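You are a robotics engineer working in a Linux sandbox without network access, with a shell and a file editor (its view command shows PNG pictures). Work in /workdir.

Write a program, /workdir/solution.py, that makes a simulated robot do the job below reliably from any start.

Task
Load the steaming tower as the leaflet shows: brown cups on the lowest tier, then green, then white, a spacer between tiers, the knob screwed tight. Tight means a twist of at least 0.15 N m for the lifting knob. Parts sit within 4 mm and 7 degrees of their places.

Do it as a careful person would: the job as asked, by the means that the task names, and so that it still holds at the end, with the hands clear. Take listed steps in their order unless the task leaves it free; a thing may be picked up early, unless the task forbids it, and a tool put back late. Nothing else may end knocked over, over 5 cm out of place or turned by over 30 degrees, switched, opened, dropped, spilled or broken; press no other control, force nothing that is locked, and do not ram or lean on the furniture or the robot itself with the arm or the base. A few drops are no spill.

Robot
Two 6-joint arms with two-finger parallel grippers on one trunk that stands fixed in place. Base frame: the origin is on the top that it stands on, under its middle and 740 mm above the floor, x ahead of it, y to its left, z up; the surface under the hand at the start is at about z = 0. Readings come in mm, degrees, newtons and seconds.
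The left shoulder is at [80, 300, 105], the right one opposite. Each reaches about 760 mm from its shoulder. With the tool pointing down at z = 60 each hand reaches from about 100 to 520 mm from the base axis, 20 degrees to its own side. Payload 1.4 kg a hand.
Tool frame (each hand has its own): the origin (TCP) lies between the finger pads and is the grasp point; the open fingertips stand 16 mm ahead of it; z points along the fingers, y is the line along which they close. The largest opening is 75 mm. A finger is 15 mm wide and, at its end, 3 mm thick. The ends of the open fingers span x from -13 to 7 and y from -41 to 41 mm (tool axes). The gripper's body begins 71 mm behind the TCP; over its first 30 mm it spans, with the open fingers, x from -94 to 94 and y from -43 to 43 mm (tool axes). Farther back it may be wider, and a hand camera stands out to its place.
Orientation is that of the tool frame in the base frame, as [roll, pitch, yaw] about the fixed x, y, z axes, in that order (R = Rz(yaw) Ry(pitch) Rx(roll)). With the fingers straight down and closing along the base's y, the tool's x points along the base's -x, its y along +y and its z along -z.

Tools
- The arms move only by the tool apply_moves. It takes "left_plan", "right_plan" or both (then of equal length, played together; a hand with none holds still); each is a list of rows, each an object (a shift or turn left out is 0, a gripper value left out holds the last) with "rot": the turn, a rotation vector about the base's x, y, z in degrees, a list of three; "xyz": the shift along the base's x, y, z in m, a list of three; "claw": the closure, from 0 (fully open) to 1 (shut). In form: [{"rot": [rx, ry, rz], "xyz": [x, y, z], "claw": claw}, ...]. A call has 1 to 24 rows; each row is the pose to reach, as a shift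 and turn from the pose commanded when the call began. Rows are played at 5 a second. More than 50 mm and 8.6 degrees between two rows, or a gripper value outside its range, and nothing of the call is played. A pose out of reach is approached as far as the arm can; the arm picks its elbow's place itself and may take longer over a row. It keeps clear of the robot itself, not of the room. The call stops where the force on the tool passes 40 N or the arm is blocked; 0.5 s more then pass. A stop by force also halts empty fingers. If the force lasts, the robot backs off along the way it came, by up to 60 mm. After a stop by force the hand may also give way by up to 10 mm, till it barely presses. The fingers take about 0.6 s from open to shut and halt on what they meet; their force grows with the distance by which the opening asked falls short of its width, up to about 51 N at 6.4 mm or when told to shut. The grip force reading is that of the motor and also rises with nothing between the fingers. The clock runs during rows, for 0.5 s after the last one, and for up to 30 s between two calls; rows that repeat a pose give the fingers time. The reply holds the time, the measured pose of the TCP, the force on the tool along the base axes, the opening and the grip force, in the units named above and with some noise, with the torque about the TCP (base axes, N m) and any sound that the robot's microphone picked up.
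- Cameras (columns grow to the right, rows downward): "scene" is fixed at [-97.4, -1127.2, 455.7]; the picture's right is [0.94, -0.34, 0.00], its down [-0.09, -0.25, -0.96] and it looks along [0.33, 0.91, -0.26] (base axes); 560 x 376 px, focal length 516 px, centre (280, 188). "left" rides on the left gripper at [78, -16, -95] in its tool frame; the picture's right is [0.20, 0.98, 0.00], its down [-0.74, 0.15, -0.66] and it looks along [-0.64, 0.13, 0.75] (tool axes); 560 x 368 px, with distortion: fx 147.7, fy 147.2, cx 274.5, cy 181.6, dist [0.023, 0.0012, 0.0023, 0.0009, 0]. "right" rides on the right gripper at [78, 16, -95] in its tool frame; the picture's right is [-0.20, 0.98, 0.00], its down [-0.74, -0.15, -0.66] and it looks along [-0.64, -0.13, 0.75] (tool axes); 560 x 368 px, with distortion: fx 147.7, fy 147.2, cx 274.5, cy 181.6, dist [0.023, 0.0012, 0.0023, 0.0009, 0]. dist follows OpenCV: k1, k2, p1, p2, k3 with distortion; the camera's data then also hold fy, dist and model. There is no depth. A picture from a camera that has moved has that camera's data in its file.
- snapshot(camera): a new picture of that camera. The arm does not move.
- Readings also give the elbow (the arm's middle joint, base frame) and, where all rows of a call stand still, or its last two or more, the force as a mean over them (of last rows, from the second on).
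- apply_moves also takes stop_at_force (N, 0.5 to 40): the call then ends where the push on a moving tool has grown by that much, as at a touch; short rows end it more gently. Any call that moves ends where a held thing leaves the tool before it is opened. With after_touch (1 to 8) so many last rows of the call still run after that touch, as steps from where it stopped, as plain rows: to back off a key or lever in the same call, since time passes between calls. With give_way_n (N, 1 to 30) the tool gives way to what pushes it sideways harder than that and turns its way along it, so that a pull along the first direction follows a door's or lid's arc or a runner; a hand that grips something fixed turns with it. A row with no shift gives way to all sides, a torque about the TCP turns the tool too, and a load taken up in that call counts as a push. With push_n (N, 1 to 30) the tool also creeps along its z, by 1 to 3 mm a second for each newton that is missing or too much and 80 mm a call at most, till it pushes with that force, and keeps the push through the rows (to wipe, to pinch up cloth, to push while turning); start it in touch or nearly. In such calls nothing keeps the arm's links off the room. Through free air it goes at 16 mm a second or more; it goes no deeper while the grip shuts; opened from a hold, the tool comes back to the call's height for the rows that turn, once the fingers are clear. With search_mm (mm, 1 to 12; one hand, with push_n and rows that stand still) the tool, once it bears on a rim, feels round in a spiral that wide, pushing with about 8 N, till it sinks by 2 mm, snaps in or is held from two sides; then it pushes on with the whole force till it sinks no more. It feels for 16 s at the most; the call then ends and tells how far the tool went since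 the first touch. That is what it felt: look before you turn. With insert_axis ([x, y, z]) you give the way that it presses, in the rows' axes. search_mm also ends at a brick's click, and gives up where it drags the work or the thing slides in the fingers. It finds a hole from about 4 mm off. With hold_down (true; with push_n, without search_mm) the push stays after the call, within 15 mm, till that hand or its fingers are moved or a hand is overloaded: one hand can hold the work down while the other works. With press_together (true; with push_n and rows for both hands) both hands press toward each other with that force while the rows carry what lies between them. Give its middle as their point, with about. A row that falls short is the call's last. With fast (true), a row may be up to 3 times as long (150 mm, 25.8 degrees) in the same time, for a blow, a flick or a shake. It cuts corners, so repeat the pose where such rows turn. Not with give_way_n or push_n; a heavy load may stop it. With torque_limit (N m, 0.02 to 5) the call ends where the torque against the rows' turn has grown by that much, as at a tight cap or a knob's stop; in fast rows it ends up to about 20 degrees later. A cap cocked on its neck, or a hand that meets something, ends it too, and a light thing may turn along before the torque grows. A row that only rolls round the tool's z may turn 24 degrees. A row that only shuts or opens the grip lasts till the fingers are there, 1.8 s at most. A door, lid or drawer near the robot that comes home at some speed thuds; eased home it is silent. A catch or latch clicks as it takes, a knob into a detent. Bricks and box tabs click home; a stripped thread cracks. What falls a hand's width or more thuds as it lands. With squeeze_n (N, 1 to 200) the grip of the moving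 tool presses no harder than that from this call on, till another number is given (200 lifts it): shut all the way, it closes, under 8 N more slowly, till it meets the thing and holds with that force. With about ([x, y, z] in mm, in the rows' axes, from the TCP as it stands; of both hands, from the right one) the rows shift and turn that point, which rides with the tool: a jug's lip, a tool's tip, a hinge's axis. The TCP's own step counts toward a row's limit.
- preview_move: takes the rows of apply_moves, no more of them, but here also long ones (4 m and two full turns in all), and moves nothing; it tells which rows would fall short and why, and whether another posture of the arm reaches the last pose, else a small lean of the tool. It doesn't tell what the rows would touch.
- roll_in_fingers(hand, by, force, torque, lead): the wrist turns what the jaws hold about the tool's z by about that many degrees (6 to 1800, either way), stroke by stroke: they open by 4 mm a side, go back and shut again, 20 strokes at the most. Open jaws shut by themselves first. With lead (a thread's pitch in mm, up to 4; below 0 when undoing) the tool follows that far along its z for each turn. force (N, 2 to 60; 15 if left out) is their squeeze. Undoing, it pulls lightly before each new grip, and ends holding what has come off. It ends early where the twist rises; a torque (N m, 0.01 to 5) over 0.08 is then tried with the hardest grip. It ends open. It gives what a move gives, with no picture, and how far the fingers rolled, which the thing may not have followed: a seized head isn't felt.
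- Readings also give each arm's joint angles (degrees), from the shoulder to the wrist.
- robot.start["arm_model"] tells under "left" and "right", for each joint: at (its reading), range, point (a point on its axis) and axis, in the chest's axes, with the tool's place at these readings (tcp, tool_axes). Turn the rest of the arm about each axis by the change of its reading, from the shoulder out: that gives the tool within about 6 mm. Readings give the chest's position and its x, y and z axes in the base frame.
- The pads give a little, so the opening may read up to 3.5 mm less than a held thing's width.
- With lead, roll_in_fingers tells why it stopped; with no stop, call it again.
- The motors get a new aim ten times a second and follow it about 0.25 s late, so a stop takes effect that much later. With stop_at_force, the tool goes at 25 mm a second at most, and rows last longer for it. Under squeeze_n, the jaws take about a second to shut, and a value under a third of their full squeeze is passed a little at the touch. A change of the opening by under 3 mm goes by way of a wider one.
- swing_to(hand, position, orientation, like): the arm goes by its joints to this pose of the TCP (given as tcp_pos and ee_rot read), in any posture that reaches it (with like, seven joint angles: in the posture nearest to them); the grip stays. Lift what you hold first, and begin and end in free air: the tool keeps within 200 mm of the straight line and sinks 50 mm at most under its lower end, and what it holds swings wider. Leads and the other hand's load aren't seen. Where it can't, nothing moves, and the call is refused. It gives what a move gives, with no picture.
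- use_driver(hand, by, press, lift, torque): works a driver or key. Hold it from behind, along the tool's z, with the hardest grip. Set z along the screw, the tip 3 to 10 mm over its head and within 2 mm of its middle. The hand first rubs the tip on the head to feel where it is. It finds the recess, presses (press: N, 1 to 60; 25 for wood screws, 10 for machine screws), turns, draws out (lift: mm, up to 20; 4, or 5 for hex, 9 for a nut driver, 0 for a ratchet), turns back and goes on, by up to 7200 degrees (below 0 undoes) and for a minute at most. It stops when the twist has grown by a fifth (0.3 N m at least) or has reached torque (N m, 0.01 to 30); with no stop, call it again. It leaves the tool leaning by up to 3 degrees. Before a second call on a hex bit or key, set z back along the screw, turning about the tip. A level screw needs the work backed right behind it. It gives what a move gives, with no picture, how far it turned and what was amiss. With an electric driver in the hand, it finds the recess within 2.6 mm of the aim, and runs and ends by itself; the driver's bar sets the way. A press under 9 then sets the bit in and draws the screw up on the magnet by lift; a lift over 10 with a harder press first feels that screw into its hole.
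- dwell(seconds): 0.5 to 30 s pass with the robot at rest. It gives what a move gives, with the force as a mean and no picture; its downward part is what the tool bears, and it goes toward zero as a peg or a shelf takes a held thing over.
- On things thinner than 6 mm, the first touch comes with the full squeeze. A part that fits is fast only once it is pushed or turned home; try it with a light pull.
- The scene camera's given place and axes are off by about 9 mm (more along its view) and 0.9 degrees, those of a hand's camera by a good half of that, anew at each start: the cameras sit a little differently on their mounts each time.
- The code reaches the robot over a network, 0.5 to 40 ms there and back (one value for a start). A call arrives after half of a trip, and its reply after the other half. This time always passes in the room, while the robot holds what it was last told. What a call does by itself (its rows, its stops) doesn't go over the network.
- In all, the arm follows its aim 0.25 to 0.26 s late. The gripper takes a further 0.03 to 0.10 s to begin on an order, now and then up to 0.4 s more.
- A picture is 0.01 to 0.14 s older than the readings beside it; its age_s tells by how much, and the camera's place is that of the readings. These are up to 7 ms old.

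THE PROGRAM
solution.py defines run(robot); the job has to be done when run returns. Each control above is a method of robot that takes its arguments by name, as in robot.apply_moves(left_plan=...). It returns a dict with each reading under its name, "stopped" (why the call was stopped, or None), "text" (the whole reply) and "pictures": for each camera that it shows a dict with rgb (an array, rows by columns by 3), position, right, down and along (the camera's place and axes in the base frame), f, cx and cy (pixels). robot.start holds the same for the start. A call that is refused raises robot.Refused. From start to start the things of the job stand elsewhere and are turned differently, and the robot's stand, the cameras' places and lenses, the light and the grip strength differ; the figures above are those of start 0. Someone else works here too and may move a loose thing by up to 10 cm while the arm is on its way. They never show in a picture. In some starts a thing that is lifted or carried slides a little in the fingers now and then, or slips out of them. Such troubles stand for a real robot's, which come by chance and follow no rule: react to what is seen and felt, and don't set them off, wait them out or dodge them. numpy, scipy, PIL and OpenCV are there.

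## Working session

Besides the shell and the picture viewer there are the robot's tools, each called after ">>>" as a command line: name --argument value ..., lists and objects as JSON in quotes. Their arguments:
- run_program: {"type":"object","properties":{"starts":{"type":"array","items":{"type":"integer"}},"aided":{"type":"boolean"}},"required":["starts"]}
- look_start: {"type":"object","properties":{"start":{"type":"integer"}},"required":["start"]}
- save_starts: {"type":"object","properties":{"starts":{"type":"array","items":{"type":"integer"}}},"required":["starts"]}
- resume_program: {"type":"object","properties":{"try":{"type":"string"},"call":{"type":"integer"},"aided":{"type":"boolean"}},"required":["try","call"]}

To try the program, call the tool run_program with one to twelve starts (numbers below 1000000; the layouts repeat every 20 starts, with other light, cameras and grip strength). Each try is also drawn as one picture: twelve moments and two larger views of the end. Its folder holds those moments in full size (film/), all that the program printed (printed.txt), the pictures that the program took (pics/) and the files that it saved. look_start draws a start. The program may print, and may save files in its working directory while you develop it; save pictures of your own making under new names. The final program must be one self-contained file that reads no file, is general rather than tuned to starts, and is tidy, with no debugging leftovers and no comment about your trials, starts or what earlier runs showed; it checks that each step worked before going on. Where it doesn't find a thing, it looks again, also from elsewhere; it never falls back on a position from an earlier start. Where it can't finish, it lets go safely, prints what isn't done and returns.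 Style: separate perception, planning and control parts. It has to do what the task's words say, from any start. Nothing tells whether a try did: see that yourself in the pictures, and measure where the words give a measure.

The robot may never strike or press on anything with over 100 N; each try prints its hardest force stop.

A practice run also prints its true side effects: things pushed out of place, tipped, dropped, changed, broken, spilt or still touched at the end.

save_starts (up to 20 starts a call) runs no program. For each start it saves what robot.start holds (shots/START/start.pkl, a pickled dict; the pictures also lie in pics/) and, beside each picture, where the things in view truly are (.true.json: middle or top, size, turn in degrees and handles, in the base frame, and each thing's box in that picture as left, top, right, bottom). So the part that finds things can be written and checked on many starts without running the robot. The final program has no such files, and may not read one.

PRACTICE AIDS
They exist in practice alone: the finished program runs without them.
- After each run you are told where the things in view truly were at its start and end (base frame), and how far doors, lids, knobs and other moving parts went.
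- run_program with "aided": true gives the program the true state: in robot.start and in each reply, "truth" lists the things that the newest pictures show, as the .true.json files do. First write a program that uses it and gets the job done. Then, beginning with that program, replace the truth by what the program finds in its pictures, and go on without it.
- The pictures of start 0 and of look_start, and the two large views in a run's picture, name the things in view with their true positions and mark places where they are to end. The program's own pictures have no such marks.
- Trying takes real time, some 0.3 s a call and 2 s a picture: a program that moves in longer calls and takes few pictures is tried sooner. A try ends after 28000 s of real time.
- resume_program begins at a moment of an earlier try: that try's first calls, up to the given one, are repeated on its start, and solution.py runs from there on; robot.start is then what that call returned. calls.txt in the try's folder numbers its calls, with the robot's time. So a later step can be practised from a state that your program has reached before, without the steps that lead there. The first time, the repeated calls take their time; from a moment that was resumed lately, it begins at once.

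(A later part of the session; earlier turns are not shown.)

```bash
cd /workdir; cat src/60_job.py | head -400
```

```text
# ======================================================================================
# The job
# ======================================================================================

LEAFLET = ([CUPS[0]] * 4 + ["spacer", "tier"] + [CUPS[1]] * 4 + ["spacer", "tier"] + [CUPS[2]] * 4 + ["knob"])

# Looks over the table: bearing (toward the other arm), distance and roll of the hand.
SURVEY = ((-60, 260, -75), (-25, 260, -75), (10, 260, -75), (45, 260, -75), (60, 370, 0), (30, 370, 0),
          (0, 370, 0), (-30, 370, 0), (-10, 280, 75), (25, 280, 75), (60, 280, 75), (40, 215, 0), (-5, 215, 0))
PARK = (-50, 215, 0)
SURVEY_HEIGHT = 185.0
TRIES = 10      # for each step of the leaflet


def lookout(hand, bearing, distance, roll):
    return pose_of(hand, [bearing * DEG * SIDE[hand], distance, SURVEY_HEIGHT, roll * DEG * SIDE[hand], 0, 0])


class Job:
    def __init__(self, robot):
        self.arms = {hand: Arm(robot, hand) for hand in SIDE}
        self.models = {hand: arm.model for hand, arm in self.arms.items()}
        self.lenses = {hand: Lens(robot.start["pictures"][hand]) for hand in SIDE}
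        self.tables = {}
        self.world = World()
        self.active = self.arms["right"]        # the other arm is parked
        self.failed = []                        # hand and grasp of each transfer that went wrong
        self.twists = [0.15]                    # what each step of turning the knob took, after a first guess
        self.hitches = (Hitch, robot.Refused, np.linalg.LinAlgError)

    # ---- Looking

    def view(self, shot):
        model = self.models[shot.hand]
        view = View(shot.rgb, self.lenses[shot.hand], self.tables[shot.hand], model.camera(shot.joints, shot.lag))
        view.hide(model.tool(shot.joints, shot.lag), hand_pieces(shot.hand, shot.opening)[:-2])
        return view

    def look(self, arm):
        return self.view(arm.shoot())

    def sweep(self, arm, aside):
        """Pictures of the table from high above."""
        shots = []
        arm.swing(reach(arm.model, raised(arm.tool, SURVEY_HEIGHT - arm.tool[2, 3])[None], 40 * DEG)[0])
        for stance in (*np.add(SURVEY, [aside, 0, 0]), PARK):
            arm.follow(reach(arm.model, lookout(arm.hand, *stance)[None], 40 * DEG))
            shots.append(arm.shoot())
        self.tables[arm.hand] = np.median([table_colour(shot.rgb) for shot in shots], axis=0)
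        return shots

    def survey(self):
        """Looks over the table with both hands, calibrates the arms and maps the parts and the room."""
        shots = []
        for aside in (0, -15):
            shots += [shot for arm in self.arms.values() for shot in self.sweep(arm, aside)]
            for first_pass in (True, False):
                for shot in shots:
                    shot.sightings = find_landmarks(self.view(shot))
                calibrate(self.models, shots)
                for hand in self.arms if first_pass else ():
                    fit_mount(self.models[hand], self.lenses[hand], [shot for shot in shots if shot.hand == hand])
            self.world = World()
            if self.world.chart([self.view(shot) for shot in shots]):
                return
        raise Hitch("the tower was not found")

    def peek(self, arm, poses):
        """Views from those of some poses that can be reached."""
        views = []
        for pose in poses:
            with contextlib.suppress(NoWay):
                self.travel(arm, self.overlook(arm, pose))
                views.append(self.look(arm))
                self.world.update(views[-1])
        return views

    def inspect(self, place):
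        """Close views of a place from three sides."""
        def strain(arm):
            return max(abs(norm((place - shoulder(arm.hand))[:2]) - 310), 110) - 40 * (arm is self.active)

        arm = min(self.arms.values(), key=strain)
        return self.peek(arm, plan_inspection(Space(self.world), arm.model, place))

    def search(self, kind):
        """Looks for the parts of a kind whose place is not known: under the hand, wherever something
        like one shows, and all over the table. Gives one that has fallen over, if it finds one."""
        world, under = self.world, self.active.tool[:3, 3]
        origin = np.r_[under[:2], world.tower.floor(under) + FACE[kind] / 2]
        arms = sorted(self.arms.values(), key=lambda arm: arm is not self.active)
        lookouts = [(arm, [lookout(arm.hand, *stance)]) for arm in arms for stance in SURVEY]
        hints, visited = [origin], []
        while world.lacks(kind):
            hints = [part.pose[:3, 3] for part in world.loose(kind) if part.votes == 1] + hints
            hints = [hint for hint in hints if all(norm((hint - place)[:2]) > 45 for place in visited)]
            if hints and len(visited) < 20:
                visited.append(hints[0])
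                views = self.inspect(hints[0])
            elif lookouts:
                views = self.peek(*lookouts.pop(0))
            else:
                break
            world.tower.admit(views, kind)
            for pose in find_fallen(views, kind, world) if world.lacks(kind) else ():
                if len(views) > 1 and norm((middle_of(kind, pose) - visited[-1])[:2]) < 60:
                    return Part(kind, pose)
                hints.append(middle_of(kind, pose))
            hints.sort(key=lambda hint: norm(hint - origin))
        return None

    def feel_for_spacer(self, arm):
        """Shuts the jaws round the post to tell whether a lost spacer has dropped onto it."""
        tower, grip = self.world.tower, GRIPS["spacer"]
        seat = tower.seats("spacer")[0]
        tool, entry = plan_feeling(Space(self.world), arm.model, tower, seat), entry_height("spacer", seat)
        self.travel(arm, raised(tower.pose @ tool, entry), wary=False)
        arm.open(grip.opening)
        tower.track(self.look(arm), widely=False)
        arm.settle(tower.pose @ tool, 2.0)
        arm.close(8.0)
        if abs(arm.opening - grip.width) < 3:
            tower.stack.append(Part("spacer", seat))
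        arm.let_go()
        arm.glide(raised(tower.pose @ tool, entry), pace=0.4, lean=15 * DEG)

    def check_load(self, arm):
        """Measures how the held part lies in the fingers. Gives the view, with that part masked."""
        view, load = self.look(arm), arm.load
        load.pose = inverse(arm.tool) @ refit(view, load.kind, arm.tool @ load.pose, SLIDING)
        view.hide(arm.tool @ load.pose, load.corners(), windows=load.windows())
        return view

    def find_tower(self, arm, view):
        """Finds the tower in a view, or else from other places nearby."""
        tower, tried = self.world.tower, [arm.tool]
        while not tower.track(view):
            if len(tried) > 4:
                raise Hitch("the tower is not in view")
            tried.append(plan_viewpoint(Space(self.world), arm.model, view, tower, tried, arm.opening, arm.load))
            self.travel(arm, tried[-1])
            view = self.check_load(arm) if arm.load else self.look(arm)

    # ---- Moving

    def travel(self, arm, goal, wary=True, short=0.0):
        """Takes the hand through free air, to a goal or some way short of it, after parking the other arm."""
        if arm is not self.active:
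            self.park()
        self.active = arm
        route = plan_route(Space(self.world), arm.model, arm.tool, goal, arm.opening, arm.load, wary)
        far = np.flatnonzero(norm(arm.model.tool(route)[:, :2, 3] - goal[:2, 3]) >= short)
        arm.follow(route[:far.max(initial=0) + 1], 0.8 if arm.load else 1.0)

    def park(self):
        self.travel(self.active, lookout(self.active.hand, *PARK))

    def overlook(self, arm, pose):
        """The lowest pose over a given one that is safe even if the tower has been moved."""
        poses = np.array([raised(pose, by) for by in range(0, 150, 10)])
        joints = reach(arm.model, poses, most_lean(arm.load))
        valid = np.isfinite(joints).all(1)
        if not valid.any():
            raise NoWay("a pose is out of reach")
        return poses[valid][Space(self.world).crowding(arm.model, joints[valid], arm.load).argmin()]

    # ---- Picking up

    def confirm(self, arm, part, may_be_hidden=False):
        """Looks at a part again; it and the tower must be where the plan had them."""
        before = np.array([part.pose[:3, 3], self.world.tower.pose[:3, 3]])
        seen = self.world.update(self.look(arm))
        if part not in (self.world.candidates if may_be_hidden else seen):
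            self.world.doubt(part)
            raise Hitch(f"the {part.kind} is not where it was")
        if norm(before - [part.pose[:3, 3], self.world.tower.pose[:3, 3]]).max() > 8:
            raise Hitch(f"the {part.kind} or the tower has moved")

    def check_room(self, arm, pose, without=()):
        spare = Space(self.world, without).spare(arm.model, reach(arm.model, pose[None], 8 * DEG), arm.opening, arm.load)
        if spare[0] < -3:
            raise Hitch("something is in the way")

    def pick(self, arm, part, hold):
        grip, yaw = GRIPS[part.kind], yaw_of(part.pose)

        def grasp():
            return part.pose @ turn(Z, yaw + wrap(yaw_of(part.pose) - yaw, QUARTER) - yaw_of(part.pose)) @ inverse(hold)

        self.travel(arm, self.overlook(arm, raised(grasp(), HOVER)))
        arm.open(grip.opening)
        if arm.tool[2, 3] > grasp()[2, 3] + HOVER + 15:
            self.confirm(arm, part, may_be_hidden=True)
            self.travel(arm, raised(grasp(), HOVER), wary=False)
        self.confirm(arm, part)
        self.check_room(arm, grasp(), [part])
        arm.settle(raised(grasp(), 16), 2.0)
        arm.settle(grasp(), 1.0, tries=2)
        part.pose = refit(self.look(arm), part.kind, part.pose, LEVEL)
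        arm.settle(grasp(), 1.5, tries=2)
        arm.close(grip.squeeze)
        self.world.forget(part)
        if abs(arm.opening - grip.width + 1) > 4.5:
            raise Hitch(f"the fingers missed the {part.kind}")
        arm.hold(part.kind, refit(self.look(arm), part.kind, grasp() @ hold, LEVEL))
        arm.rise(HOVER + 5)
        self.check_load(arm)

    def right(self, part):
        """Takes a fallen part and stands it on the table."""
        grip = LOW_GRIPS[part.kind]
        self.world.forget_unsure(part.kind)
        ways = {arm: plan_gathering(Space(self.world), arm.model, part) for arm in self.arms.values()}
        arm = min(ways, key=lambda arm: ways[arm][0] - 15 * (arm is self.active))
        cost, grasp = ways[arm]
        if np.isinf(cost):
            raise NoWay(f"the fallen {part.kind} is out of reach")
        self.travel(arm, self.overlook(arm, raised(grasp, HOVER)))
        arm.open(grip.opening)
        self.travel(arm, raised(grasp, HOVER), wary=False)
        arm.settle(raised(grasp, 24), 2.0)
        arm.settle(grasp, 1.5, tries=2)
        arm.close(grip.squeeze)
        if arm.opening < 0.7 * grip.width:
            raise Hitch(f"the fingers missed the fallen {part.kind}")
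        arm.hold(part.kind, part.pose)
        arm.rise(HOVER)
        self.put_away(arm)

    # ---- Putting down

    def put_away(self, arm):
        """Stands the held part on a free place near where it was taken."""
        space = Space(self.world)
        places = free_places(space, arm.load.kind, [arm.hand], [arm.source])
        if elbow_room(space, arm.source[None])[0] > RADIUS[arm.load.kind] + 1:
            places.append(arm.source)
        self.set_down(arm, plan_standing(space, arm.model, arm.load, places))

    def set_down(self, arm, spot):
        """Puts the held part on the table, in a given pose."""
        self.travel(arm, self.overlook(arm, arm.holding_at(raised(spot, HOVER))))
        self.world.update(self.check_load(arm))
        self.check_room(arm, arm.holding_at(raised(spot, 8)))
        self.travel(arm, arm.holding_at(raised(spot, HOVER)), wary=False)
        arm.settle(arm.holding_at(raised(spot, 6)), 2.0)
        arm.glide(arm.holding_at(raised(spot, -1)), free=False)
        self.world.candidates.append(Part(arm.load.kind, upright(spot[:2, 3], FACE[arm.load.kind], yaw_of(spot))))
        arm.let_go()
        arm.rise(HOVER)
        self.world.update(self.look(arm))

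    def over(self, arm, seat, height):
        """The tool pose that has the held part at a height over a seat."""
        return arm.holding_at(raised(self.world.tower.pose @ seat, height))

    def bring(self, arm, seats):
        """Carries the held part to just over a seat. Gives that seat, turned as the part will be."""
        tower, load = self.world.tower, arm.load
        for _ in range(4):
            planned = tower.pose
            k, yaw = plan_setting(Space(self.world), arm.model, load, [planned @ seat for seat in seats],
                                  tower_rise(load.kind, seats[0], load.pose))
            seat = seats[k] @ turn(Z, yaw)
            entry = entry_height(load.kind, seat)
            self.travel(arm, self.over(arm, seat, entry + 8), wary=False, short=RADIUS[load.kind] + 65)
            if not tower.track(self.check_load(arm)):
                self.travel(arm, self.overlook(arm, self.over(arm, seat, entry + 8)))
                self.find_tower(arm, self.check_load(arm))
            if norm(((tower.pose - planned) @ seat)[:3, 3]) < 8:
                self.travel(arm, self.over(arm, seat, entry + 8), wary=False)
                tower.track(self.check_load(arm), widely=False)
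                return seat
        raise Hitch("the tower keeps moving")

    def thread(self, arm, seat):
        """Lowers the held part until the post, or the stud, is felt to have entered it."""
        contact, entry = contact_height(arm.load.kind, seat), entry_height(arm.load.kind, seat)
        sink = 3.5 if arm.load.kind == "knob" else 6.0
        for _ in range(4):
            goal = self.over(arm, seat, contact)
            hover = nodded(reach(arm.model, goal[None], 5 * DEG)[0], entry - contact)
            if np.isnan(hover).any():
                break
            arm.settle(arm.model.tool(hover), 1.0, lean=5 * DEG)
            arm.nod(-sink - 5 - arm.miss(goal)[2], free=False)
            if arm.miss(goal)[2] > -sink:
                arm.nod(-8, free=False)
            if arm.miss(goal)[2] > -sink:
                arm.feel_down()
            self.check_load(arm)
            miss = arm.miss(self.over(arm, seat, contact))
            if miss[2] < -sink and norm(miss[:2]) < 7:
                return
            arm.rise(entry - contact - miss[2])
            self.world.tower.track(self.check_load(arm))
        raise Hitch(f"the {arm.load.kind} does not go on")

    def lower(self, arm, seat):
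        """Takes the held part down to its seat, or as near as the hand can go."""
        kind = arm.load.kind
        lowest = release_height(kind, seat, arm.load.pose)
        if kind in CUPS:
            arm.settle(self.over(arm, seat, 8), 1.0)
        for _ in range(3):
            arm.glide(self.over(arm, seat, lowest), free=False)
            self.check_load(arm)
            miss = arm.miss(self.over(arm, seat, lowest))
            if max(norm(miss[:2]), miss[2]) < (4 if kind in CUPS else 8):
                return
        raise Hitch(f"the {kind} does not reach its seat")

    def place(self, arm, seats):
        """Puts the held part on the tower."""
        tower, kind = self.world.tower, arm.load.kind
        seat = self.bring(arm, seats)
        if kind not in CUPS:
            self.thread(arm, seat)
        if kind == "knob":
            hold, arm.load = arm.load.pose, None
            tower.stack.append(Part(kind, seat))
            self.stroke(arm, hold)
            return
        self.lower(arm, seat)
        away = self.over(arm, seat, entry_height(kind, seat) - 10 * (kind not in CUPS))
        tower.stack.append(Part(kind, seat))
        arm.let_go()
        arm.glide(away, pace=0.4, lean=15 * DEG)
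        view = self.look(arm)
        self.world.update(view)
        if kind != "spacer" and not tower.bears(view, kind, seat):      # a spacer was felt to be on the post
            tower.stack.pop()
            raise Hitch(f"the {kind} is not seen on its seat")

    # ---- Screwing

    def stroke(self, arm, hold):
        """Turns the knob as far as one grasp can; tells whether it has become tight."""
        tower, grip = self.world.tower, GRIPS["knob"]
        turns = len(self.twists) / 24
        knob = raised(tower.pose @ tower.stack[-1].pose, max(THREAD_LENGTH - PITCH * turns, 2))
        tools = plan_stroke(Space(self.world), arm.model, knob, hold)
        if not len(tools):
            raise NoWay("the knob is out of reach")
        here = norm(gap(arm.tool, tools)[:, 3:]).argmin()
        if arm.shut:
            tools = tools[here:]
        elif norm((arm.tool - tools[here])[:2, 3]) > 10:
            self.travel(arm, raised(tools[here], 30), wary=False)
            self.find_tower(arm, self.look(arm))
            return False
        else:
            arm.open(grip.opening)
            arm.follow(reach(arm.model, tools[here::-1], 3 * DEG))
            arm.settle(tools[0], 1.2)
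            arm.close(grip.squeeze)
            if abs(arm.opening - grip.width) > 4:
                tower.stack.pop()
                raise Hitch("the knob is not on the stud")
        tight = arm.wind(raised(tools, -5), self.twists)
        arm.open(grip.opening)
        tower.track(self.look(arm))
        return tight

    def tighten(self):
        tower = self.world.tower
        seat = tower.stack[-1].pose
        hand, hold = plan_twisting(Space(self.world), self.models, raised(tower.pose @ seat, THREAD_LENGTH),
                                   self.active.hand)
        arm = self.arms[hand]
        if not any(self.stroke(arm, hold) for _ in range(40)):
            raise Hitch("the knob does not get tight")
        arm.rise(25)
        view = self.look(arm)
        tower.track(view)
        if SEAT_TOLERANCE < tower.misfit(view, "knob", seat) < np.inf:
            raise Hitch("the knob binds before it is home")
        tower.tight = True

    # ---- The whole job

    def add(self, kind):
        """Takes the next step toward having one more part of a kind on the tower."""
        missing = self.world.missing(kind)
        if kind == "spacer" and self.world.lacks(kind) and self.world.tower.floor(self.active.tool[:3, 3]):
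            self.feel_for_spacer(self.active)
        fallen = self.search(kind)
        if fallen:
            self.right(fallen)
        elif self.world.missing(kind) == missing:
            self.transfer(Planner(self.world, self.models, kind, self.failed).choose())

    def transfer(self, move):
        arm, seats = self.arms[move.hand], self.world.tower.seats(move.part.kind)
        self.failed.append((move.hand, move.part.pose @ inverse(move.hold)))
        self.pick(arm, move.part, move.hold)
        if move.seat is None:
            _, yaw = plan_setting(Space(self.world), arm.model, arm.load, [move.spot], TABLE_RISE)
            self.set_down(arm, move.spot @ turn(Z, yaw))
```

```bash
cd /workdir; sed -n 400,470p src/60_job.py; cat src/10_head.py src/15_model.py
```

```text
            self.set_down(arm, move.spot @ turn(Z, yaw))
        else:
            self.place(arm, sorted(seats, key=lambda seat: abs(seat - move.seat).sum()))
        self.failed.pop()

    def recover(self):
        """Gets the hand free after a hitch, putting down what it holds."""
        arm = self.active
        if not arm.load:
            arm.let_go()
        near_tower = norm((arm.tool - self.world.tower.pose)[:2, 3]) < 100
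        arm.rise(max((170 if near_tower else 80) - arm.tool[2, 3], 0))
        if arm.load:
            self.put_away(arm)
        self.world.update(self.look(arm))

    def work(self):
        """Takes the leaflet's steps in turn, trying each again after a hitch."""
        tower, tries, troubled = self.world.tower, collections.Counter(), False
        while not tower.tight and tries[len(tower.stack)] < TRIES:
            step = len(tower.stack)
            tries[step] += 1
            try:
                if troubled:
                    self.recover()
                if step < len(LEAFLET):
                    self.add(LEAFLET[step])
                else:
                    self.tighten()
                troubled = False
            except self.hitches as hitch:
                print(f"Step {step + 1}: {hitch}.")
                troubled = True

    def shed(self):
        """Lowers a part that could not be put away onto whatever is under it, and lets go."""
        arm = self.active
        if arm.load:
            poses = np.array([raised(arm.tool, -by) for by in range(0, 200, 3)])
            joints = reach(arm.model, poses[1:], most_lean(arm.load))
            free = Space(self.world).spare(arm.model, joints, arm.opening, arm.load) > -2
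            arm.glide(poses[free.argmin()], lean=most_lean(arm.load), free=False)
            arm.let_go()
            arm.rise(HOVER)

    def leave(self):
        """Leaves the hands empty and clear of the work."""
        for step in (self.recover, self.shed, self.park) if self.world.tower else ():
            with contextlib.suppress(*self.hitches):
                step()

    def undone(self):
        tower = self.world.tower or Tower(None)
        return [f"put on a {kind}" for kind in LEAFLET[len(tower.stack):]] + ["tighten the knob"] * (not tower.tight)


def run(robot):
    job = Job(robot)
    try:
        job.survey()
        job.work()
    except job.hitches as hitch:
        print(f"Survey: {hitch}.")
    finally:
        job.leave()
        print(f"Not done: {', '.join(job.undone())}." if job.undone() else "The tower is loaded and its knob is tight.")
"""Loads the steaming tower: cups, spacers and tiers in the leaflet's order, then the knob.

Lengths are in mm, angles in radians, poses are 4 x 4 matrices in the base frame.
The file has five parts: models, perception, planning, control and the job itself.
"""
import collections
import contextlib
import copy
import functools
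import itertools
from dataclasses import dataclass, field

import cv2
import numpy as np
from scipy import ndimage
from scipy.optimize import least_squares
from scipy.spatial import ConvexHull
from scipy.spatial.transform import Rotation

# ======================================================================================
# Models: geometry, the parts, the arms
# ======================================================================================

DEG = np.pi / 180
QUARTER = np.pi / 2
X, Y, Z = range(3)


def turn(axis, angle):
    """The pose (or array of poses) turned about a coordinate axis."""
    angle = np.asarray(angle, float)
    pose = np.zeros(angle.shape + (4, 4))
    i, j = (axis + 1) % 3, (axis + 2) % 3
    pose[..., axis, axis] = pose[..., 3, 3] = 1
    pose[..., i, i] = pose[..., j, j] = np.cos(angle)
    pose[..., j, i] = np.sin(angle)
    pose[..., i, j] = -pose[..., j, i]
    return pose


def shift(x=0.0, y=0.0, z=0.0):
    pose = np.eye(4)
    pose[:3, 3] = x, y, z
    return pose


def inverse(pose):
    return np.linalg.inv(pose)


def carry(pose, points):
    return points @ pose[:3, :3].T + pose[:3, 3]


def twist(step):
    """The pose made of a shift and a rotation vector."""
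    pose = shift(*step[:3])
    pose[:3, :3] = Rotation.from_rotvec(step[3:]).as_matrix()
    return pose


def gap(a, b):
    """The shift and rotation vector that lead from pose a to pose b, in a's axes."""
    between = inverse(a) @ b
    spin = Rotation.from_matrix(between[..., :3, :3]).as_rotvec()
    return np.concatenate([between[..., :3, 3], spin], axis=-1)


def norm(vectors):
    return np.linalg.norm(vectors, axis=-1)


def wrap(angle, period=2 * np.pi):
    return (angle + period / 2) % period - period / 2


def yaw_of(pose):
    return np.arctan2(pose[1, 0], pose[0, 0])


def lean_of(pose):
    return np.arccos(np.clip(pose[2, 2], -1, 1))


def upright(xy, z=0.0, yaw=0.0):
    return shift(xy[0], xy[1], z) @ turn(Z, yaw)


def compass(count, start=0.0):
    """Level unit vectors, evenly spread."""
    angles = start + np.arange(count) * 2 * np.pi / count
    return np.c_[np.cos(angles), np.sin(angles), np.zeros(count)]


# A part's frame lies on its axis, in the face that the camera measures: the rim of a cup
# or spacer, the top of the knob, the upper side of a disc. FACE is its height over the foot.
CUPS = ("brown cup", "green cup", "white cup")
FACE = {**dict.fromkeys(CUPS, 26.0), "spacer": 26.0, "knob": 28.0, "tier": 3.3, "base": 19.3}
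RADIUS = {**dict.fromkeys(CUPS, 26.0), "spacer": 10.0, "knob": 15.0, "tier": 82.0, "base": 82.0}
PROFILE = {**dict.fromkeys(CUPS, ((26, 0), (26, -14), (16, -26))), "spacer": ((10.2, 0), (10.2, -26)),    # (radius, height)
           "knob": ((10.2, 0), (14.7, -4), (14, -14), (10.2, -28)), "tier": ((82, 0), (82, -3.3))}
WEIGHT = {**dict.fromkeys(CUPS, 0.5), "spacer": 0.2, "knob": 0.2, "tier": 2.7}     # N
DISCS = ("tier", "base")
HOLES = 50 * compass(4)
HOLE_RADIUS, HUB_RADIUS = 22.0, 12.0
HUB_TOP, COLLAR_TOP, POST_TOP, STUD_TOP, SEATED_RIM = 13.7, 13.7, 94.5, 112.7, 14.0    # over a disc's face
THREAD_LENGTH, PITCH = 6.3, 1.0
TIGHT = 0.15    # N m beyond what it takes to turn the loose knob
TIER_PLAY = 5 * DEG
VENTS = np.vstack([radius * compass(4, QUARTER / 2 + aside)
                   for radius, aside in ((30, 0), (46, 0), (60, 0), (72, 0.11), (72, -0.11))])

SIDE = {"left": -1, "right": 1}
UPPER_ARM, FOREARM, WRIST, TOOL = (0, 0, 264), (-60, 0, 245), (0, 0, 74.03), (44, 0, 166.27)
SHOULDER_OFFSET = 20.0
JOINT_LOW = np.array([-140, -88, 28, -88, -88, -118]) * DEG
JOINT_HIGH = np.array([140, 118, 175, 88, 88, 118]) * DEG
MOUNT = {"left": twist([78, -16, -95, -0.5995, -0.4896, 1.3038]),
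         "right": twist([78, 16, -95, -0.5135, -0.6330, 1.6895])}


def shell(kind):
    """Rings of points on a part's surface."""
    return np.vstack([radius * compass(24) + [0, 0, z] for radius, z in PROFILE[kind]])


def shoulder(hand):
    return np.array([60.0, -300.0 * SIDE[hand], 105.0])


def chain(joints):
    """Tool pose(s) relative to the arm's first joint."""
    q = np.moveaxis(np.asarray(joints), -1, 0)
    return (turn(Z, q[0]) @ shift(SHOULDER_OFFSET) @ turn(Y, q[1]) @ shift(*UPPER_ARM)
            @ turn(Y, q[2]) @ shift(*FOREARM) @ turn(Y, q[3]) @ shift(*WRIST)
            @ turn(X, q[4]) @ turn(Z, q[5]) @ shift(*TOOL))


def forward(hand, joints):
    """Tool pose(s) as the motors reckon them."""
    return shift(*shoulder(hand)) @ chain(joints)


def backward(hand, pose):
    """Joint angles for tool pose(s) as the motors reckon them, regardless of the joints' limits."""
    wrist = (pose @ shift(*-np.array(TOOL)))[..., :3, 3] - shoulder(hand)
    swing = np.arctan2(wrist[..., 1], wrist[..., 0])
    rest = turn(Z, -swing) @ pose
    pitch = np.arctan2(rest[..., 0, 2], rest[..., 2, 2]) % (2 * np.pi)
    out = norm(wrist[..., :2]) - SHOULDER_OFFSET - WRIST[2] * np.sin(pitch)
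    up = wrist[..., 2] - WRIST[2] * np.cos(pitch)
    upper, fore = norm(UPPER_ARM), norm(FOREARM)
    cosine = (out ** 2 + up ** 2 - upper ** 2 - fore ** 2) / (2 * upper * fore)
    bend = np.arccos(np.clip(cosine, -1, 1))
    lift = np.arctan2(out, up) - np.arctan2(fore * np.sin(bend), upper + fore * cosine)
    elbow = bend + np.arctan2(-FOREARM[0], FOREARM[2])
    return np.stack([swing, lift, elbow, pitch - lift - elbow, -np.arcsin(rest[..., 1, 2]),
                     np.arctan2(rest[..., 1, 0], rest[..., 1, 1])], axis=-1)


def within_limits(joints, margin=0.0):
    return ((joints > JOINT_LOW + margin) & (joints < JOINT_HIGH - margin)).all(axis=-1)


def gravity_torques(joints):
    """Rough load of the arm's own weight on each joint, in N m."""
    pitch = np.cumsum(np.moveaxis(joints, -1, 0)[1:4], axis=0)
    hand = 1.3 * np.sin(pitch[2])
    fore = hand + 4.4 * np.sin(pitch[1] - 0.24)
    upper = fore + 7.8 * np.sin(pitch[0])
    return np.stack([0 * hand, upper, fore, hand, 0 * hand, 0 * hand], axis=-1)


class ArmModel:
    """Where an arm's tool and camera truly are, given its joint readings.

    The errors are each joint's offset, its play and its give under load, then a twist of the
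    arm's stand and a twist of the camera on its mount."""

    SPREAD = np.r_[np.r_[0.5, 0.7, 0.7, 2.5, 2.0, 2.5, [0.1] * 6, [0.15] * 6] * DEG,
                   10, 4, 3, np.r_[0.3, 1.2, 0.2] * DEG, 4, 4, 5, [0.5 * DEG] * 3]

    def __init__(self, hand, rest):
        self.hand = hand
        self.errors = np.zeros(len(self.SPREAD))
        self.expected = self.errors.copy()
        # The readings are truest at the rest posture: errors that move the TCP there are unlikely.
        drift = np.array([(self.tool(rest, nudge=1e-5 * unit) - self.tool(rest))[:3, 3] / 1e-5
                          for unit in np.eye(len(self.SPREAD))])
        self.certainty = np.diag(self.SPREAD ** -2.0) + drift @ drift.T

    def play(self, lag, nudge=0.0):
        return (self.errors + nudge)[6:12] * np.tanh(lag / (0.2 * DEG))

    def tool(self, joints, lag=0.0, nudge=0.0):
        offset, _, give, stand, _ = np.split(self.errors + nudge, 5)
        true = joints + offset + self.play(lag, nudge) + give * gravity_torques(joints)
        return shift(*shoulder(self.hand)) @ twist(stand) @ chain(true)

    def mount(self, nudge=0.0):
        return MOUNT[self.hand] @ twist((self.errors + nudge)[-6:])

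    def camera(self, joints, lag=0.0, nudge=0.0):
        return self.tool(joints, lag, nudge) @ self.mount(nudge)

    def joints(self, pose):
        """The joint readings at which the tool truly has the given pose(s)."""
        offset, _, give, stand, _ = np.split(self.errors, 5)
        foot = shift(*shoulder(self.hand))
        joints = backward(self.hand, foot @ inverse(foot @ twist(stand)) @ pose) - offset
        return joints - give * gravity_torques(joints - give * gravity_torques(joints))


def box(xs, ys, zs):
    return np.array(list(itertools.product(xs, ys, zs)), float)


def hand_pieces(hand, opening):
    """Corners of the convex pieces of a hand in its tool frame; the camera's own come last."""
    half, side = opening / 2, SIDE[hand]
    neck = box((-30, 7.5), (0, 8), [-15])
    finger = [np.r_[box((-5, 5), (0, 3), [16]), neck], np.r_[neck, box((-75, 7.5), (0, 24), [-55])],
              box((-94, 7.5), (0, 24), (-57, -70))]
    pieces = [(piece + [0, half, 0]) * [1, way, 1] for way in (-1, 1) for piece in finger]
    pieces += [box((-94, 7.5), (-38, 38), (-61, -71)), box((-86, -2), (-46, 46), (-71, -90))]
    pieces += [np.vstack([31 * compass(12) + [-TOOL[0], 0, z] for z in (-98, -195)])]
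    pieces += [carry(MOUNT[hand], box((-13, 13), (-13, 13), (-25, 0)))]
    pieces += [np.r_[box([-15], (-6, 6), (-112, -124)), box([85], 16 * side + np.r_[-6, 6], (-98, -110))]]
    return pieces
```

```bash
cd /workdir; cat src/40_plan.py
```

```text
# ======================================================================================
# Planning
# ======================================================================================


class Hitch(Exception):
    """A step did not work out; it can be tried again after a new look."""


class NoWay(Hitch):
    """A move cannot be planned, so nothing has moved."""


@dataclass(frozen=True)
class Grip:
    height: float       # of the pinch, over the part's face
    depth: float        # of the pinch, ahead of the TCP
    width: float
    opening: float
    squeeze: float      # N


GRIPS = {**dict.fromkeys(CUPS, Grip(-2.5, 8.0, 52.0, 70.0, 14.0)),
         "spacer": Grip(-5.0, 9.0, 20.5, 42.0, 30.0),
         "tier": Grip(HUB_TOP - 3.5, 10.0, 24.0, 44.0, 200.0),
         "knob": Grip(-9.0, 8.0, 28.5, 48.0, 30.0)}
LOW_GRIPS = {**dict.fromkeys(CUPS, Grip(-7.0, 12.0, 52.0, 70.0, 14.0)),     # for parts that have fallen over
             "spacer": Grip(-13.0, 10.0, 20.5, 42.0, 20.0),
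             "tier": GRIPS["tier"],
             "knob": Grip(-9.0, 11.0, 28.5, 48.0, 20.0)}
PINCH_X = -1.0
TILTS = np.arange(-25, 41, 5) * DEG
YAWS = np.arange(48) * np.pi / 24
HOVER = 40.0
RELEASE = 12.0      # how much the jaws open to let go
JOINT_MARGIN = 1.5 * DEG
# The mast and each arm's first link, as cylinders (x, y, radius, top).
ROBOT_CYLINDERS = [(0, 0, 50, 140), (0, 0, 30, 900),
                   *((*shoulder(hand)[:2], *size) for hand in SIDE for size in ((58, 150), (46, 200)))]


def raised(pose, by):
    return shift(z=by) @ pose


def pinch(kind, tilt):
    """A part's pose in the tool frame when it is pinched with the hand tilted about the jaws' line."""
    grip = GRIPS[kind]
    return shift(PINCH_X, 0, grip.depth) @ turn(Y, tilt - np.pi) @ shift(z=-grip.height)


def stance_of(hand, pose):
    """A tool pose as bearing, distance and height from the arm's foot, then roll, tilt and bank."""
    out = pose[:2, 3] - shoulder(hand)[:2]
    bearing = np.arctan2(out[1], out[0])
    angles = Rotation.from_matrix((turn(Z, -bearing) @ pose @ turn(Y, np.pi))[:3, :3]).as_euler("ZYX")
    return np.r_[bearing, norm(out), pose[2, 3], angles * [1, -1, 1]]


def pose_of(hand, stances):
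    bearing, distance, height, roll, tilt, bank = np.moveaxis(np.asarray(stances, float), -1, 0)
    poses = turn(Z, bearing + roll) @ turn(Y, -tilt) @ turn(X, bank) @ turn(Y, np.pi)
    poses[..., :3, 3] = np.stack([distance * np.cos(bearing), distance * np.sin(bearing), height], axis=-1)
    return shift(*shoulder(hand)[:2]) @ poses


def reach(model, poses, most_lean=0.0):
    """Joint angles for a list of poses, each leaning outward as little as it must; NaN if none do."""
    leans = np.arange(0, most_lean + 1e-6, 0.5 * DEG)[:, None]
    out = poses[:, :2, 3] - shoulder(model.hand)[:2]
    bearing = turn(Z, np.arctan2(out[:, 1], out[:, 0]))
    options = bearing @ turn(Y, -leans) @ inverse(bearing) @ poses
    options[..., :3, 3] = poses[:, :3, 3]
    joints = model.joints(options)
    fits = within_limits(joints, JOINT_MARGIN)
    return np.where(fits.any(0)[:, None], joints[fits.argmax(0), range(len(poses))], np.nan)


def nodded(joints, by):
    """Joint angles with the tool raised by the shoulder alone."""
    return joints - np.eye(6)[1] * by / (norm(chain(joints)[:2, 3]) - SHOULDER_OFFSET)


def surface(pieces, pitch=9.0):
    """Points spread over the faces of convex pieces."""
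    points = []
    for corners in pieces:
        for a, b, c in corners[ConvexHull(corners).simplices]:
            count = int(max(norm(b - a), norm(c - a)) / pitch * 2) + 1
            points += [a + (i * (b - a) + j * (c - a)) / count for i in range(count + 1) for j in range(count + 1 - i)]
    points = np.vstack([*pieces, points])
    return points[np.unique((points / pitch).round(), axis=0, return_index=True)[1]]


@functools.cache
def hand_surface(hand, opening):
    return surface(hand_pieces(hand, opening))


def load_surface(load):
    """Points on the underside and sides of a held part, in the tool frame."""
    radius, foot = RADIUS[load.kind], -FACE[load.kind]
    under = grid(radius, 7).reshape(-1, 3)
    under = under[norm(under) < (0.6 * radius if load.kind in CUPS else radius)] + [0, 0, foot]
    return carry(load.pose, np.vstack([under, radius * compass(48) + [0, 0, foot / 2], shell(load.kind)]))


class Space:
    """The obstacles at one moment."""

    def __init__(self, world, without=()):
        self.room, self.post = world.room, carry(world.tower.pose, np.array([0, 0, STUD_TOP]))
        self.cylinders = np.array(ROBOT_CYLINDERS + [
            (*part.pose[:2, 3], radius, part.pose[2, 3] + top)
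            for part in world.parts() if part not in without for radius, top in part.cylinders()], np.float32)

    def distance(self, points, ease=0.0):
        """From points to the nearest obstacle; the table and the discs count as lower by ease."""
        x, y, z = np.moveaxis(points, -1, 0).astype(np.float32)
        nearest = np.minimum(self.room.clearance(points), z + ease)
        for cx, cy, radius, top in self.cylinders:
            if max(x.min() - cx, cx - x.max(), y.min() - cy, cy - y.max()) < radius + 55 and z.min() < top + 55:
                above = z - top + (ease if radius == RADIUS["tier"] else 0)
                nearest = np.minimum(nearest, np.maximum(np.sqrt((x - cx) ** 2 + (y - cy) ** 2) - radius, above))
        return nearest

    def spare(self, model, joints, opening, load=None):
        """For each posture, the room left round hand and load beyond the least that they need."""
        local = hand_surface(model.hand, 4 * round(opening / 4))
        need, ease = 2 + 0.035 * norm(local), np.maximum(16 - 0.4 * norm(local - [0, 0, 16]), 0)
        if load:
            local = np.vstack([local, load_surface(load)])
            need, ease = (np.pad(a, (0, len(local) - len(a)), constant_values=v) for a, v in ((need, 2), (ease, 0)))
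        spare, valid = np.full(len(joints), -np.inf), np.isfinite(joints).all(1)
        if valid.any():
            tools = model.tool(joints[valid])
            points = local @ tools[:, :3, :3].transpose(0, 2, 1) + tools[:, None, :3, 3]
            spare[valid] = np.minimum((self.distance(points, ease) - need).min(1),
                                      self.distance(forearm(model.hand, joints[valid])).min(1) - 45)
        return spare

    def crowding(self, model, joints, load=None):
        """How deep hand and load are in the zone where the post may be if the tower has been moved."""
        local = np.vstack(hand_pieces(model.hand, 60) + ([load_surface(load)] if load else []))
        tools = model.tool(joints)
        points = local @ tools[:, :3, :3].transpose(0, 2, 1) + tools[:, None, :3, 3] - self.post
        return np.maximum(np.minimum(110 - norm(points[..., :2]), 18 - points[..., 2]).max(1), 0)


def forearm(hand, joints):
    """Points along the forearm and wrist."""
    q = joints.T
    elbow = (shift(*shoulder(hand)) @ turn(Z, q[0]) @ shift(SHOULDER_OFFSET) @ turn(Y, q[1])
             @ shift(*UPPER_ARM) @ turn(Y, q[2]))
    frames = [elbow @ shift(FOREARM[0], 0, z) for z in np.linspace(40, FOREARM[2], 6)]
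    frames += [frames[-1] @ turn(Y, q[3]) @ shift(x, 0, WRIST[2]) for x in (0, -45)]
    return np.stack([frame[:, :3, 3] for frame in frames], axis=1)


def trace(model, stances, most_lean):
    """Joint angles in small steps along a line of stances."""
    line = []
    for a, b in zip(stances, stances[1:]):
        length = max(abs(b - a) * [max(a[1], b[1]), 1, 1, 100, 100, 100])
        line.append(np.linspace(a, b, int(np.ceil(length / 10)) + 1)[1:])
    return reach(model, pose_of(model.hand, np.vstack([*line, stances[-1:]])), most_lean)


def most_lean(load):
    return (15 if load and load.kind in CUPS else 25 if load else 40) * DEG


def routes(first, last):
    """Lines of stances that lead from one stance to another."""
    yield [first, last]
    for share in (0, 0.3, 0.6):
        via = np.r_[first[:2] + share * (last - first)[:2], min(first[2], last[2]), last[3:]]
        yield [first, via, last]
        yield [first, via, np.r_[via[:2], last[2:]], last]
    for inward, low in itertools.product((600, 400, 320, 240, 170), (0, 100, 135, 170, 200)):
        high = max(low, first[2], last[2])
        ends = [np.r_[end[:2], max(end[2], min(high, 720 - 1.2 * end[1])), end[3:]] for end in (first, last)]
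        inner = [np.r_[end[0], np.clip(end[1], 170, inward), high, end[3:]] for end in (first, last)]
        if low in (0, high):
            yield [first, ends[0], *inner, ends[1], last]
            yield [first, *inner, last]
        else:
            # Some turns of the hand are within the wrist's range only low down.
            turns = [[np.r_[place[:2], low, end[3:]] for end in (first, last)] for place in inner]
            yield [first, *turns[0], np.r_[inner[0][:3], last[3:]], inner[1], last]
            yield [first, inner[0], np.r_[inner[1][:3], first[3:]], *turns[1], last]


def plan_route(space, model, start, goal, opening, load=None, wary=True):
    """A clear way between two tool poses, as joint angles; a load is carried low, and a wary
    way keeps wide of the post. If need be, it begins and ends with a step aside."""
    first, last = stance_of(model.hand, start), stance_of(model.hand, goal)
    best, least, cramped = None, np.inf, 2000
    for asides in itertools.product((0, -70, 70), repeat=2):
        for route in routes(*(end + np.eye(6)[0] * aside / end[1] for end, aside in zip((first, last), asides))):
            joints = trace(model, np.array([first, *route, last]), most_lean(load))
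            if np.isnan(joints).any():
                continue
            cost = np.maximum(model.tool(joints)[:, 2, 3] * bool(load) / 80, 1) ** 2
            cost = cost.sum() + wary * space.crowding(model, joints, load).sum() / 10
            if cost < least:
                spare = space.spare(model, joints, opening, load)
                steps = np.arange(len(joints))
                wanted = np.minimum(np.minimum(spare[0] + 2 * steps, spare[-1] + 2 * steps[::-1]), 18)
                cost += 3 * np.maximum(wanted - spare, 0).sum() + cramped * (spare < np.minimum(wanted - 3, 5)).any()
                if cost < least and (spare > np.minimum(wanted - 3, 0)).all():
                    best, least = joints, cost
        if least < cramped and asides[1] >= 0:
            break
    if best is None:
        raise NoWay("no clear way was found")
    return best


def plan_viewpoint(space, model, view, tower, tried, opening, load):
    """A pose near the first one tried from where the camera sees the tower past hand and load."""
    poses = np.array([shift(*way) @ tried[0] for far in (35, 70, 130, 170, 210) for way in far * compass(16)])
    poses[:, 2, 3] = max(tried[0][2, 3], 178)
    joints = reach(model, poses, most_lean(load))
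    view, best, least = copy.copy(view), tried[0], np.inf
    for k in np.flatnonzero(space.spare(model, joints, opening, load) > 12):
        view.camera = model.camera(joints[k])
        vents = view.sample(tower.pose @ tower.deck(), VENTS[None])[1].sum()
        apart = [norm((poses[k] - pose)[:2, 3]) for pose in tried]
        cost = apart[0] + norm(view.eye(tower.pose)[:2]) - 25 * min(vents, 16)
        if min(apart) > 30 * len(tried) and cost < least:
            best, least = poses[k], cost
    return best


def plan_inspection(space, model, place):
    """Up to three poses from where the camera sees a place closely, from different sides."""
    stances = [np.r_[stance_of(model.hand, shift(*place + aside))[:2], height, roll, 0, 0]
               for aside in np.vstack([np.zeros(3), 45 * compass(6), 90 * compass(8), 150 * compass(8)])
               for height in (100, 140, 180) for roll in np.arange(-90, 91, 30) * DEG]
    joints = reach(model, pose_of(model.hand, stances), most_lean(None))
    usable = np.flatnonzero(space.spare(model, joints, 70) > 12)
    if not len(usable):
        return []
    tools, eyes = model.tool(joints[usable]), model.camera(joints[usable])[:, :3, 3]
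    x, y, z = np.einsum("ki,kij->jk", place - eyes, tools[:, :3, :3])
    past_fingers = (abs(x / z + 0.38) < 0.14) & (abs(y / z) < 0.5)
    hidden = np.clip(1 - space.distance(np.linspace(place, eyes, 16)[3:]).min(0) / 25, 0, 1)
    costs = norm(place - eyes) + 500 * ~past_fingers + 300 * hidden + 20 * space.crowding(model, joints[usable])
    ways, chosen = (place - eyes) / norm(place - eyes)[:, None], set()
    for _ in range(3):
        chosen.add(usable[costs.argmin()])
        costs += 400 * np.maximum(1 - norm(ways - ways[costs.argmin()]) / 0.65, 0)
    return pose_of(model.hand, sorted((stances[k] for k in chosen), key=lambda stance: stance[3]))


def approach_costs(space, model, tools, rise, opening):
    """How awkward it is to come straight down to each tool pose from so far above; inf if impossible."""
    shape, tools = tools.shape[:-2], tools.reshape(-1, 4, 4)
    joints = np.array([reach(model, raised(tools, by), lean) for by, lean in rise])
    joints[:, np.isnan(joints).any(axis=(0, 2))] = np.nan
    spare = np.full(len(tools), np.inf)
    for level in joints:
        alive = spare > 0
        spare[alive] = np.minimum(spare[alive], space.spare(model, level[alive], opening))
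    margin = np.minimum(joints[0] - JOINT_LOW, JOINT_HIGH - joints[0]).min(1)
    cost = (np.maximum(12 - spare, 0) ** 2 / 12 + np.maximum(6 - margin / DEG, 0) + abs(joints[0, :, 5])
            + np.maximum(68 - joints[..., 2].min(0) / DEG, 0) ** 2 / 150)
    return np.where(spare > 0, cost, np.inf).reshape(shape)


TABLE_RISE = ((0, 0), (HOVER, 8 * DEG))


def release_height(kind, seat, hold):
    """How far over its seat a part must be let go, because the post would meet the gripper's body."""
    if kind in CUPS or kind == "knob":
        return 0.0
    headroom = (hold[2, 3] + 61) / abs(hold[2, 2]) - 3 * abs(hold[0, 2]) - 7
    return max(STUD_TOP - headroom - seat[2, 3], 0.0)


def contact_height(kind, seat):
    """How far over its seat a part first needs to be exactly in line."""
    return 0.0 if kind in CUPS else (STUD_TOP if kind == "knob" else POST_TOP) + FACE[kind] - seat[2, 3]


def entry_height(kind, seat):
    """How far over its seat a part hangs clear of the tower."""
    return 32.0 if kind in CUPS else STUD_TOP + FACE[kind] + 6 - seat[2, 3]


def tower_rise(kind, seat, hold, reserve=0.0):
    """The heights over a seat that a part passes, and how much it may lean there."""
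    lean = 0 if reserve else 2.5 * DEG
    return ((release_height(kind, seat, hold) - reserve / 2, lean), (contact_height(kind, seat) + reserve, lean),
            (entry_height(kind, seat) + reserve, lean + (8 if kind in CUPS else 4) * DEG))


def tools_at(pose, holds):
    """The tool poses, for each yaw, that have a part at a pose."""
    return pose @ turn(Z, YAWS) @ inverse(holds)[..., None, :, :]


def elbow_room(space, points):
    """The level distance from places on the table to the nearest obstacle."""
    x, y, radius, _ = space.cylinders.T
    return np.minimum(space.room.clearance(points * [1, 1, 0]),
                      (norm(points[:, None, :2] - np.c_[x, y]) - radius).min(1))


def free_places(space, kind, hands, near=()):
    """Roomy places on the table, those first that suit some hands and are near some points."""
    points = grid(460, 20).reshape(-1, 3) + [300, 0, 0]
    room = elbow_room(space, points) - RADIUS[kind]
    cost = (sum(abs(norm((points - shoulder(hand))[:, :2]) - 300) for hand in hands)
            + sum(norm((points - point)[:, :2]) for point in near) - 4 * np.minimum(room, 50))
    chosen = []
    for k in np.argsort(cost):
        if len(chosen) < 8 and room[k] > 12 and all(norm(points[k] - other) > 70 for other in chosen):
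            chosen.append(points[k])
    return chosen


@dataclass
class Transfer:
    cost: float = np.inf
    hand: str = None
    part: Part = None
    hold: np.ndarray = None     # the part's pose in the tool frame
    seat: np.ndarray = None     # on the tower, in its frame
    spot: np.ndarray = None     # on the table, where it cannot go there in one move


class Planner:
    """Chooses the part, hand, grasp and seat for the next part of a kind."""

    def __init__(self, world, models, kind, failed=()):
        self.world, self.models, self.kind, self.failed = world, models, kind, failed
        self.holds = pinch(kind, TILTS)
        eyes = (turn(Z, YAWS) @ inverse(self.holds)[:, None])[..., :2, :]
        self.grasp_costs = {}
        for hand in models:
            # A tier is best held so that the camera looks at the tower through one of its holes.
            x, y = np.moveaxis(eyes @ MOUNT[hand][:, 3], -1, 0)
            blindness = (kind == "tier") * 1.5 * (1 - np.cos(4 * np.arctan2(y, x)))
            self.grasp_costs[hand] = (TILTS[:, None] / (10 * DEG) - 0.6) ** 2 + blindness

    def table_costs(self, hand, pose, without):
        return approach_costs(Space(self.world, without), self.models[hand], tools_at(pose, self.holds),
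                              TABLE_RISE, GRIPS[self.kind].opening)

    def pick_costs(self, hand, part):
        """As table_costs, shunning grasps that hide the part from the camera or are like those that failed."""
        costs, tools = self.table_costs(hand, part.pose, [part]), tools_at(part.pose, self.holds)
        sight = np.linspace(part.pose[:3, 3], (raised(tools, HOVER) @ MOUNT[hand])[..., :3, 3], 12)[3:]
        costs += 10 * (Space(self.world, [part]).distance(sight).min(0) < 8)
        for failed_hand, grasp in self.failed:
            unlike = norm(gap(grasp, tools.reshape(-1, 4, 4)) / np.repeat([30, 0.4], 3))
            costs += 25 * (failed_hand == hand) * np.exp(-unlike ** 2).reshape(costs.shape)
        return costs

    def seat_costs(self, hand, seat, without):
        space, pose = Space(self.world, without), self.world.tower.pose @ seat
        return np.array([approach_costs(space, self.models[hand], tools_at(pose, hold),
                                        tower_rise(self.kind, seat, hold, 4), GRIPS[self.kind].width + RELEASE)
                         for hold in self.holds])

    def best_ending(self, costs):
        """The least cost of putting down each grasp; a tier fits in four turns, the others in any."""
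        ways = 4 if self.kind == "tier" else len(YAWS)
        return np.tile(costs.reshape(len(TILTS), ways, -1).min(1), ways)

    def transfer(self, hand, part, costs, **target):
        costs = costs + self.grasp_costs[hand]
        tilt, yaw = np.unravel_index(costs.argmin(), costs.shape)
        return Transfer(costs[tilt, yaw], hand, part, self.holds[tilt] @ turn(Z, -YAWS[yaw]), **target)

    def choose(self):
        """The next transfer, leaving seats for the other parts that they too can reach."""
        parts, seats = self.world.sure(self.kind), self.world.tower.seats(self.kind)
        picks = {(hand, part): self.pick_costs(hand, part) for hand in self.models for part in parts}
        ends = {(hand, k): self.best_ending(self.seat_costs(hand, seat, []))
                for hand in self.models for k, seat in enumerate(seats)}
        direct = {(part, k): min((self.transfer(hand, part, picks[hand, part] + ends[hand, k], seat=seat)
                                  for hand in self.models), key=lambda move: move.cost)
                  for part in parts for k, seat in enumerate(seats)}
        order = min(itertools.permutations(range(len(seats)), len(parts)), default=[0] * len(parts),
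                    key=lambda order: sum(min(direct[pair].cost, 40) for pair in zip(parts, order)))
        best = min((direct[pair] for pair in zip(parts, order)), key=lambda move: move.cost, default=Transfer())
        for part, k in zip(parts, order):
            if best.cost > 22:
                best = min(best, self.relay(part, k, picks, ends), key=lambda move: move.cost)
        if np.isinf(best.cost):
            raise NoWay(f"no {self.kind} is within reach")
        return best

    def relay(self, part, seat, picks, ends):
        """A transfer to a place on the table from where a second one reaches the seat."""
        best = Transfer()
        hands = [*self.models, min(self.models, key=lambda hand: picks[hand, part].min())]
        for place in free_places(Space(self.world, [part]), self.kind, hands):
            spot = upright(place, FACE[self.kind])
            there = {hand: self.table_costs(hand, spot, [part]) for hand in self.models}
            for step in range(0, len(YAWS) // 4, 2) if self.kind == "tier" else [0]:
                turned = {hand: np.roll(costs, -step, axis=1) for hand, costs in there.items()}
                onward = min(self.transfer(hand, part, turned[hand] + ends[hand, seat]).cost for hand in self.models)
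                for hand in self.models:
                    costs = picks[hand, part] + self.best_ending(turned[hand]) + onward + 12
                    move = self.transfer(hand, part, costs, spot=spot @ turn(Z, YAWS[step]))
                    best = min(best, move, key=lambda move: move.cost)
        return best


ATTITUDES = (turn(Z, YAWS)[:, None] @ turn(Y, np.arange(130, 231, 5) * DEG)).reshape(-1, 4, 4)     # with level jaws


def plan_gathering(space, model, part):
    """The cost and the tool pose for taking a fallen part, with the fingers as nearly along its axis as may be."""
    grip = LOW_GRIPS[part.kind]
    tools = shift(*carry(part.pose, np.array([0, 0, grip.height]))) @ ATTITUDES @ shift(-PINCH_X, 0, -grip.depth)
    axis = part.pose[:3, 2] @ tools[:, :3, :3]
    costs = (approach_costs(space, model, tools, TABLE_RISE, grip.opening)
             + 400 * abs(axis[:, 1]) + 100 * np.arccos(np.clip(-axis[:, 2], -1, 1)))
    return costs.min(), tools[costs.argmin()]


def plan_standing(space, model, load, places):
    """The pose in which to leave a held part at one of some places, as nearly upright as the hand can tilt."""
    poses = ATTITUDES @ load.pose
    axes = poses[:, :3, 2]
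    poses[:, :3, 3] = axes * FACE[load.kind] / 2 + np.outer(rest_height(load.kind, axes), [0, 0, 1])
    leans, best, least = np.arccos(np.clip(axes[:, 2], -1, 1)), None, np.inf
    for rank, place in enumerate(places):
        there = shift(*place[:2]) @ poses
        costs = approach_costs(space, model, there @ inverse(load.pose), TABLE_RISE, GRIPS[load.kind].opening)
        # A part that is left lying will have to be taken again with the opposite tilt.
        by_yaw = costs.reshape(len(YAWS), -1)
        again = np.minimum(by_yaw[:, ::-1], np.roll(by_yaw, len(YAWS) // 2, axis=0)).ravel()
        costs += 3 * rank + 100 * leans + np.minimum(again, 20) * (leans > 45 * DEG)
        if costs.min() < least:
            best, least = there[costs.argmin()], costs.min()
    if best is None:
        raise NoWay("no free place is in reach")
    return best


def plan_feeling(space, model, tower, seat):
    """A tool pose, in the tower's frame, whose jaws would pinch a spacer on a seat."""
    tools = tools_at(seat, pinch("spacer", TILTS)).reshape(-1, 4, 4)
    rise = ((0, 0), (25, 0), (entry_height("spacer", seat), 6 * DEG))
    costs = approach_costs(space, model, tower.pose @ tools, rise, GRIPS["spacer"].opening)
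    if np.isinf(costs.min()):
        raise NoWay("the post cannot be felt")
    return tools[costs.argmin()]


def plan_stroke(space, model, knob, hold):
    """The longest clockwise run of tool poses through which a grasp can turn the knob."""
    middle = -stance_of(model.hand, knob @ inverse(hold))[3]
    tools = knob @ turn(Z, middle + np.arange(110, -111, -5) * DEG) @ inverse(hold)
    free = np.all([space.spare(model, reach(model, raised(tools, by)), GRIPS["knob"].opening) > -3
                   for by in (2, -3)], axis=0)
    runs = ndimage.label(free)[0]
    return tools[free & (runs == np.bincount(runs, free).argmax())]


def plan_twisting(space, models, knob, favourite):
    """The hand and the grasp that allow long strokes with little tilt."""
    def merit(hand, tilt):
        stroke = 5 * DEG * len(plan_stroke(space, models[hand], knob, pinch("knob", tilt)))
        return stroke - 2 * abs(tilt) + 10 * (hand == favourite and stroke > 60 * DEG)

    hand, tilt = max(itertools.product(models, TILTS), key=lambda choice: merit(*choice))
    return hand, pinch("knob", tilt)


def plan_setting(space, model, load, poses, rise):
    """Of the poses where a held part may go, and its turns there, the easiest."""
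    yaws = YAWS[::len(YAWS) // 4] if load.kind == "tier" else YAWS
    goals = np.array(poses)[:, None] @ turn(Z, yaws)
    costs = approach_costs(space, model, goals @ inverse(load.pose), rise, GRIPS[load.kind].width + RELEASE)
    costs += 8 * (np.arange(len(poses)) > 0)[:, None]
    k, yaw = np.unravel_index(costs.argmin(), costs.shape)
    if np.isinf(costs[k, yaw]):
        raise NoWay(f"the {load.kind}'s place is out of reach with this grasp")
    return k, yaws[yaw]
```

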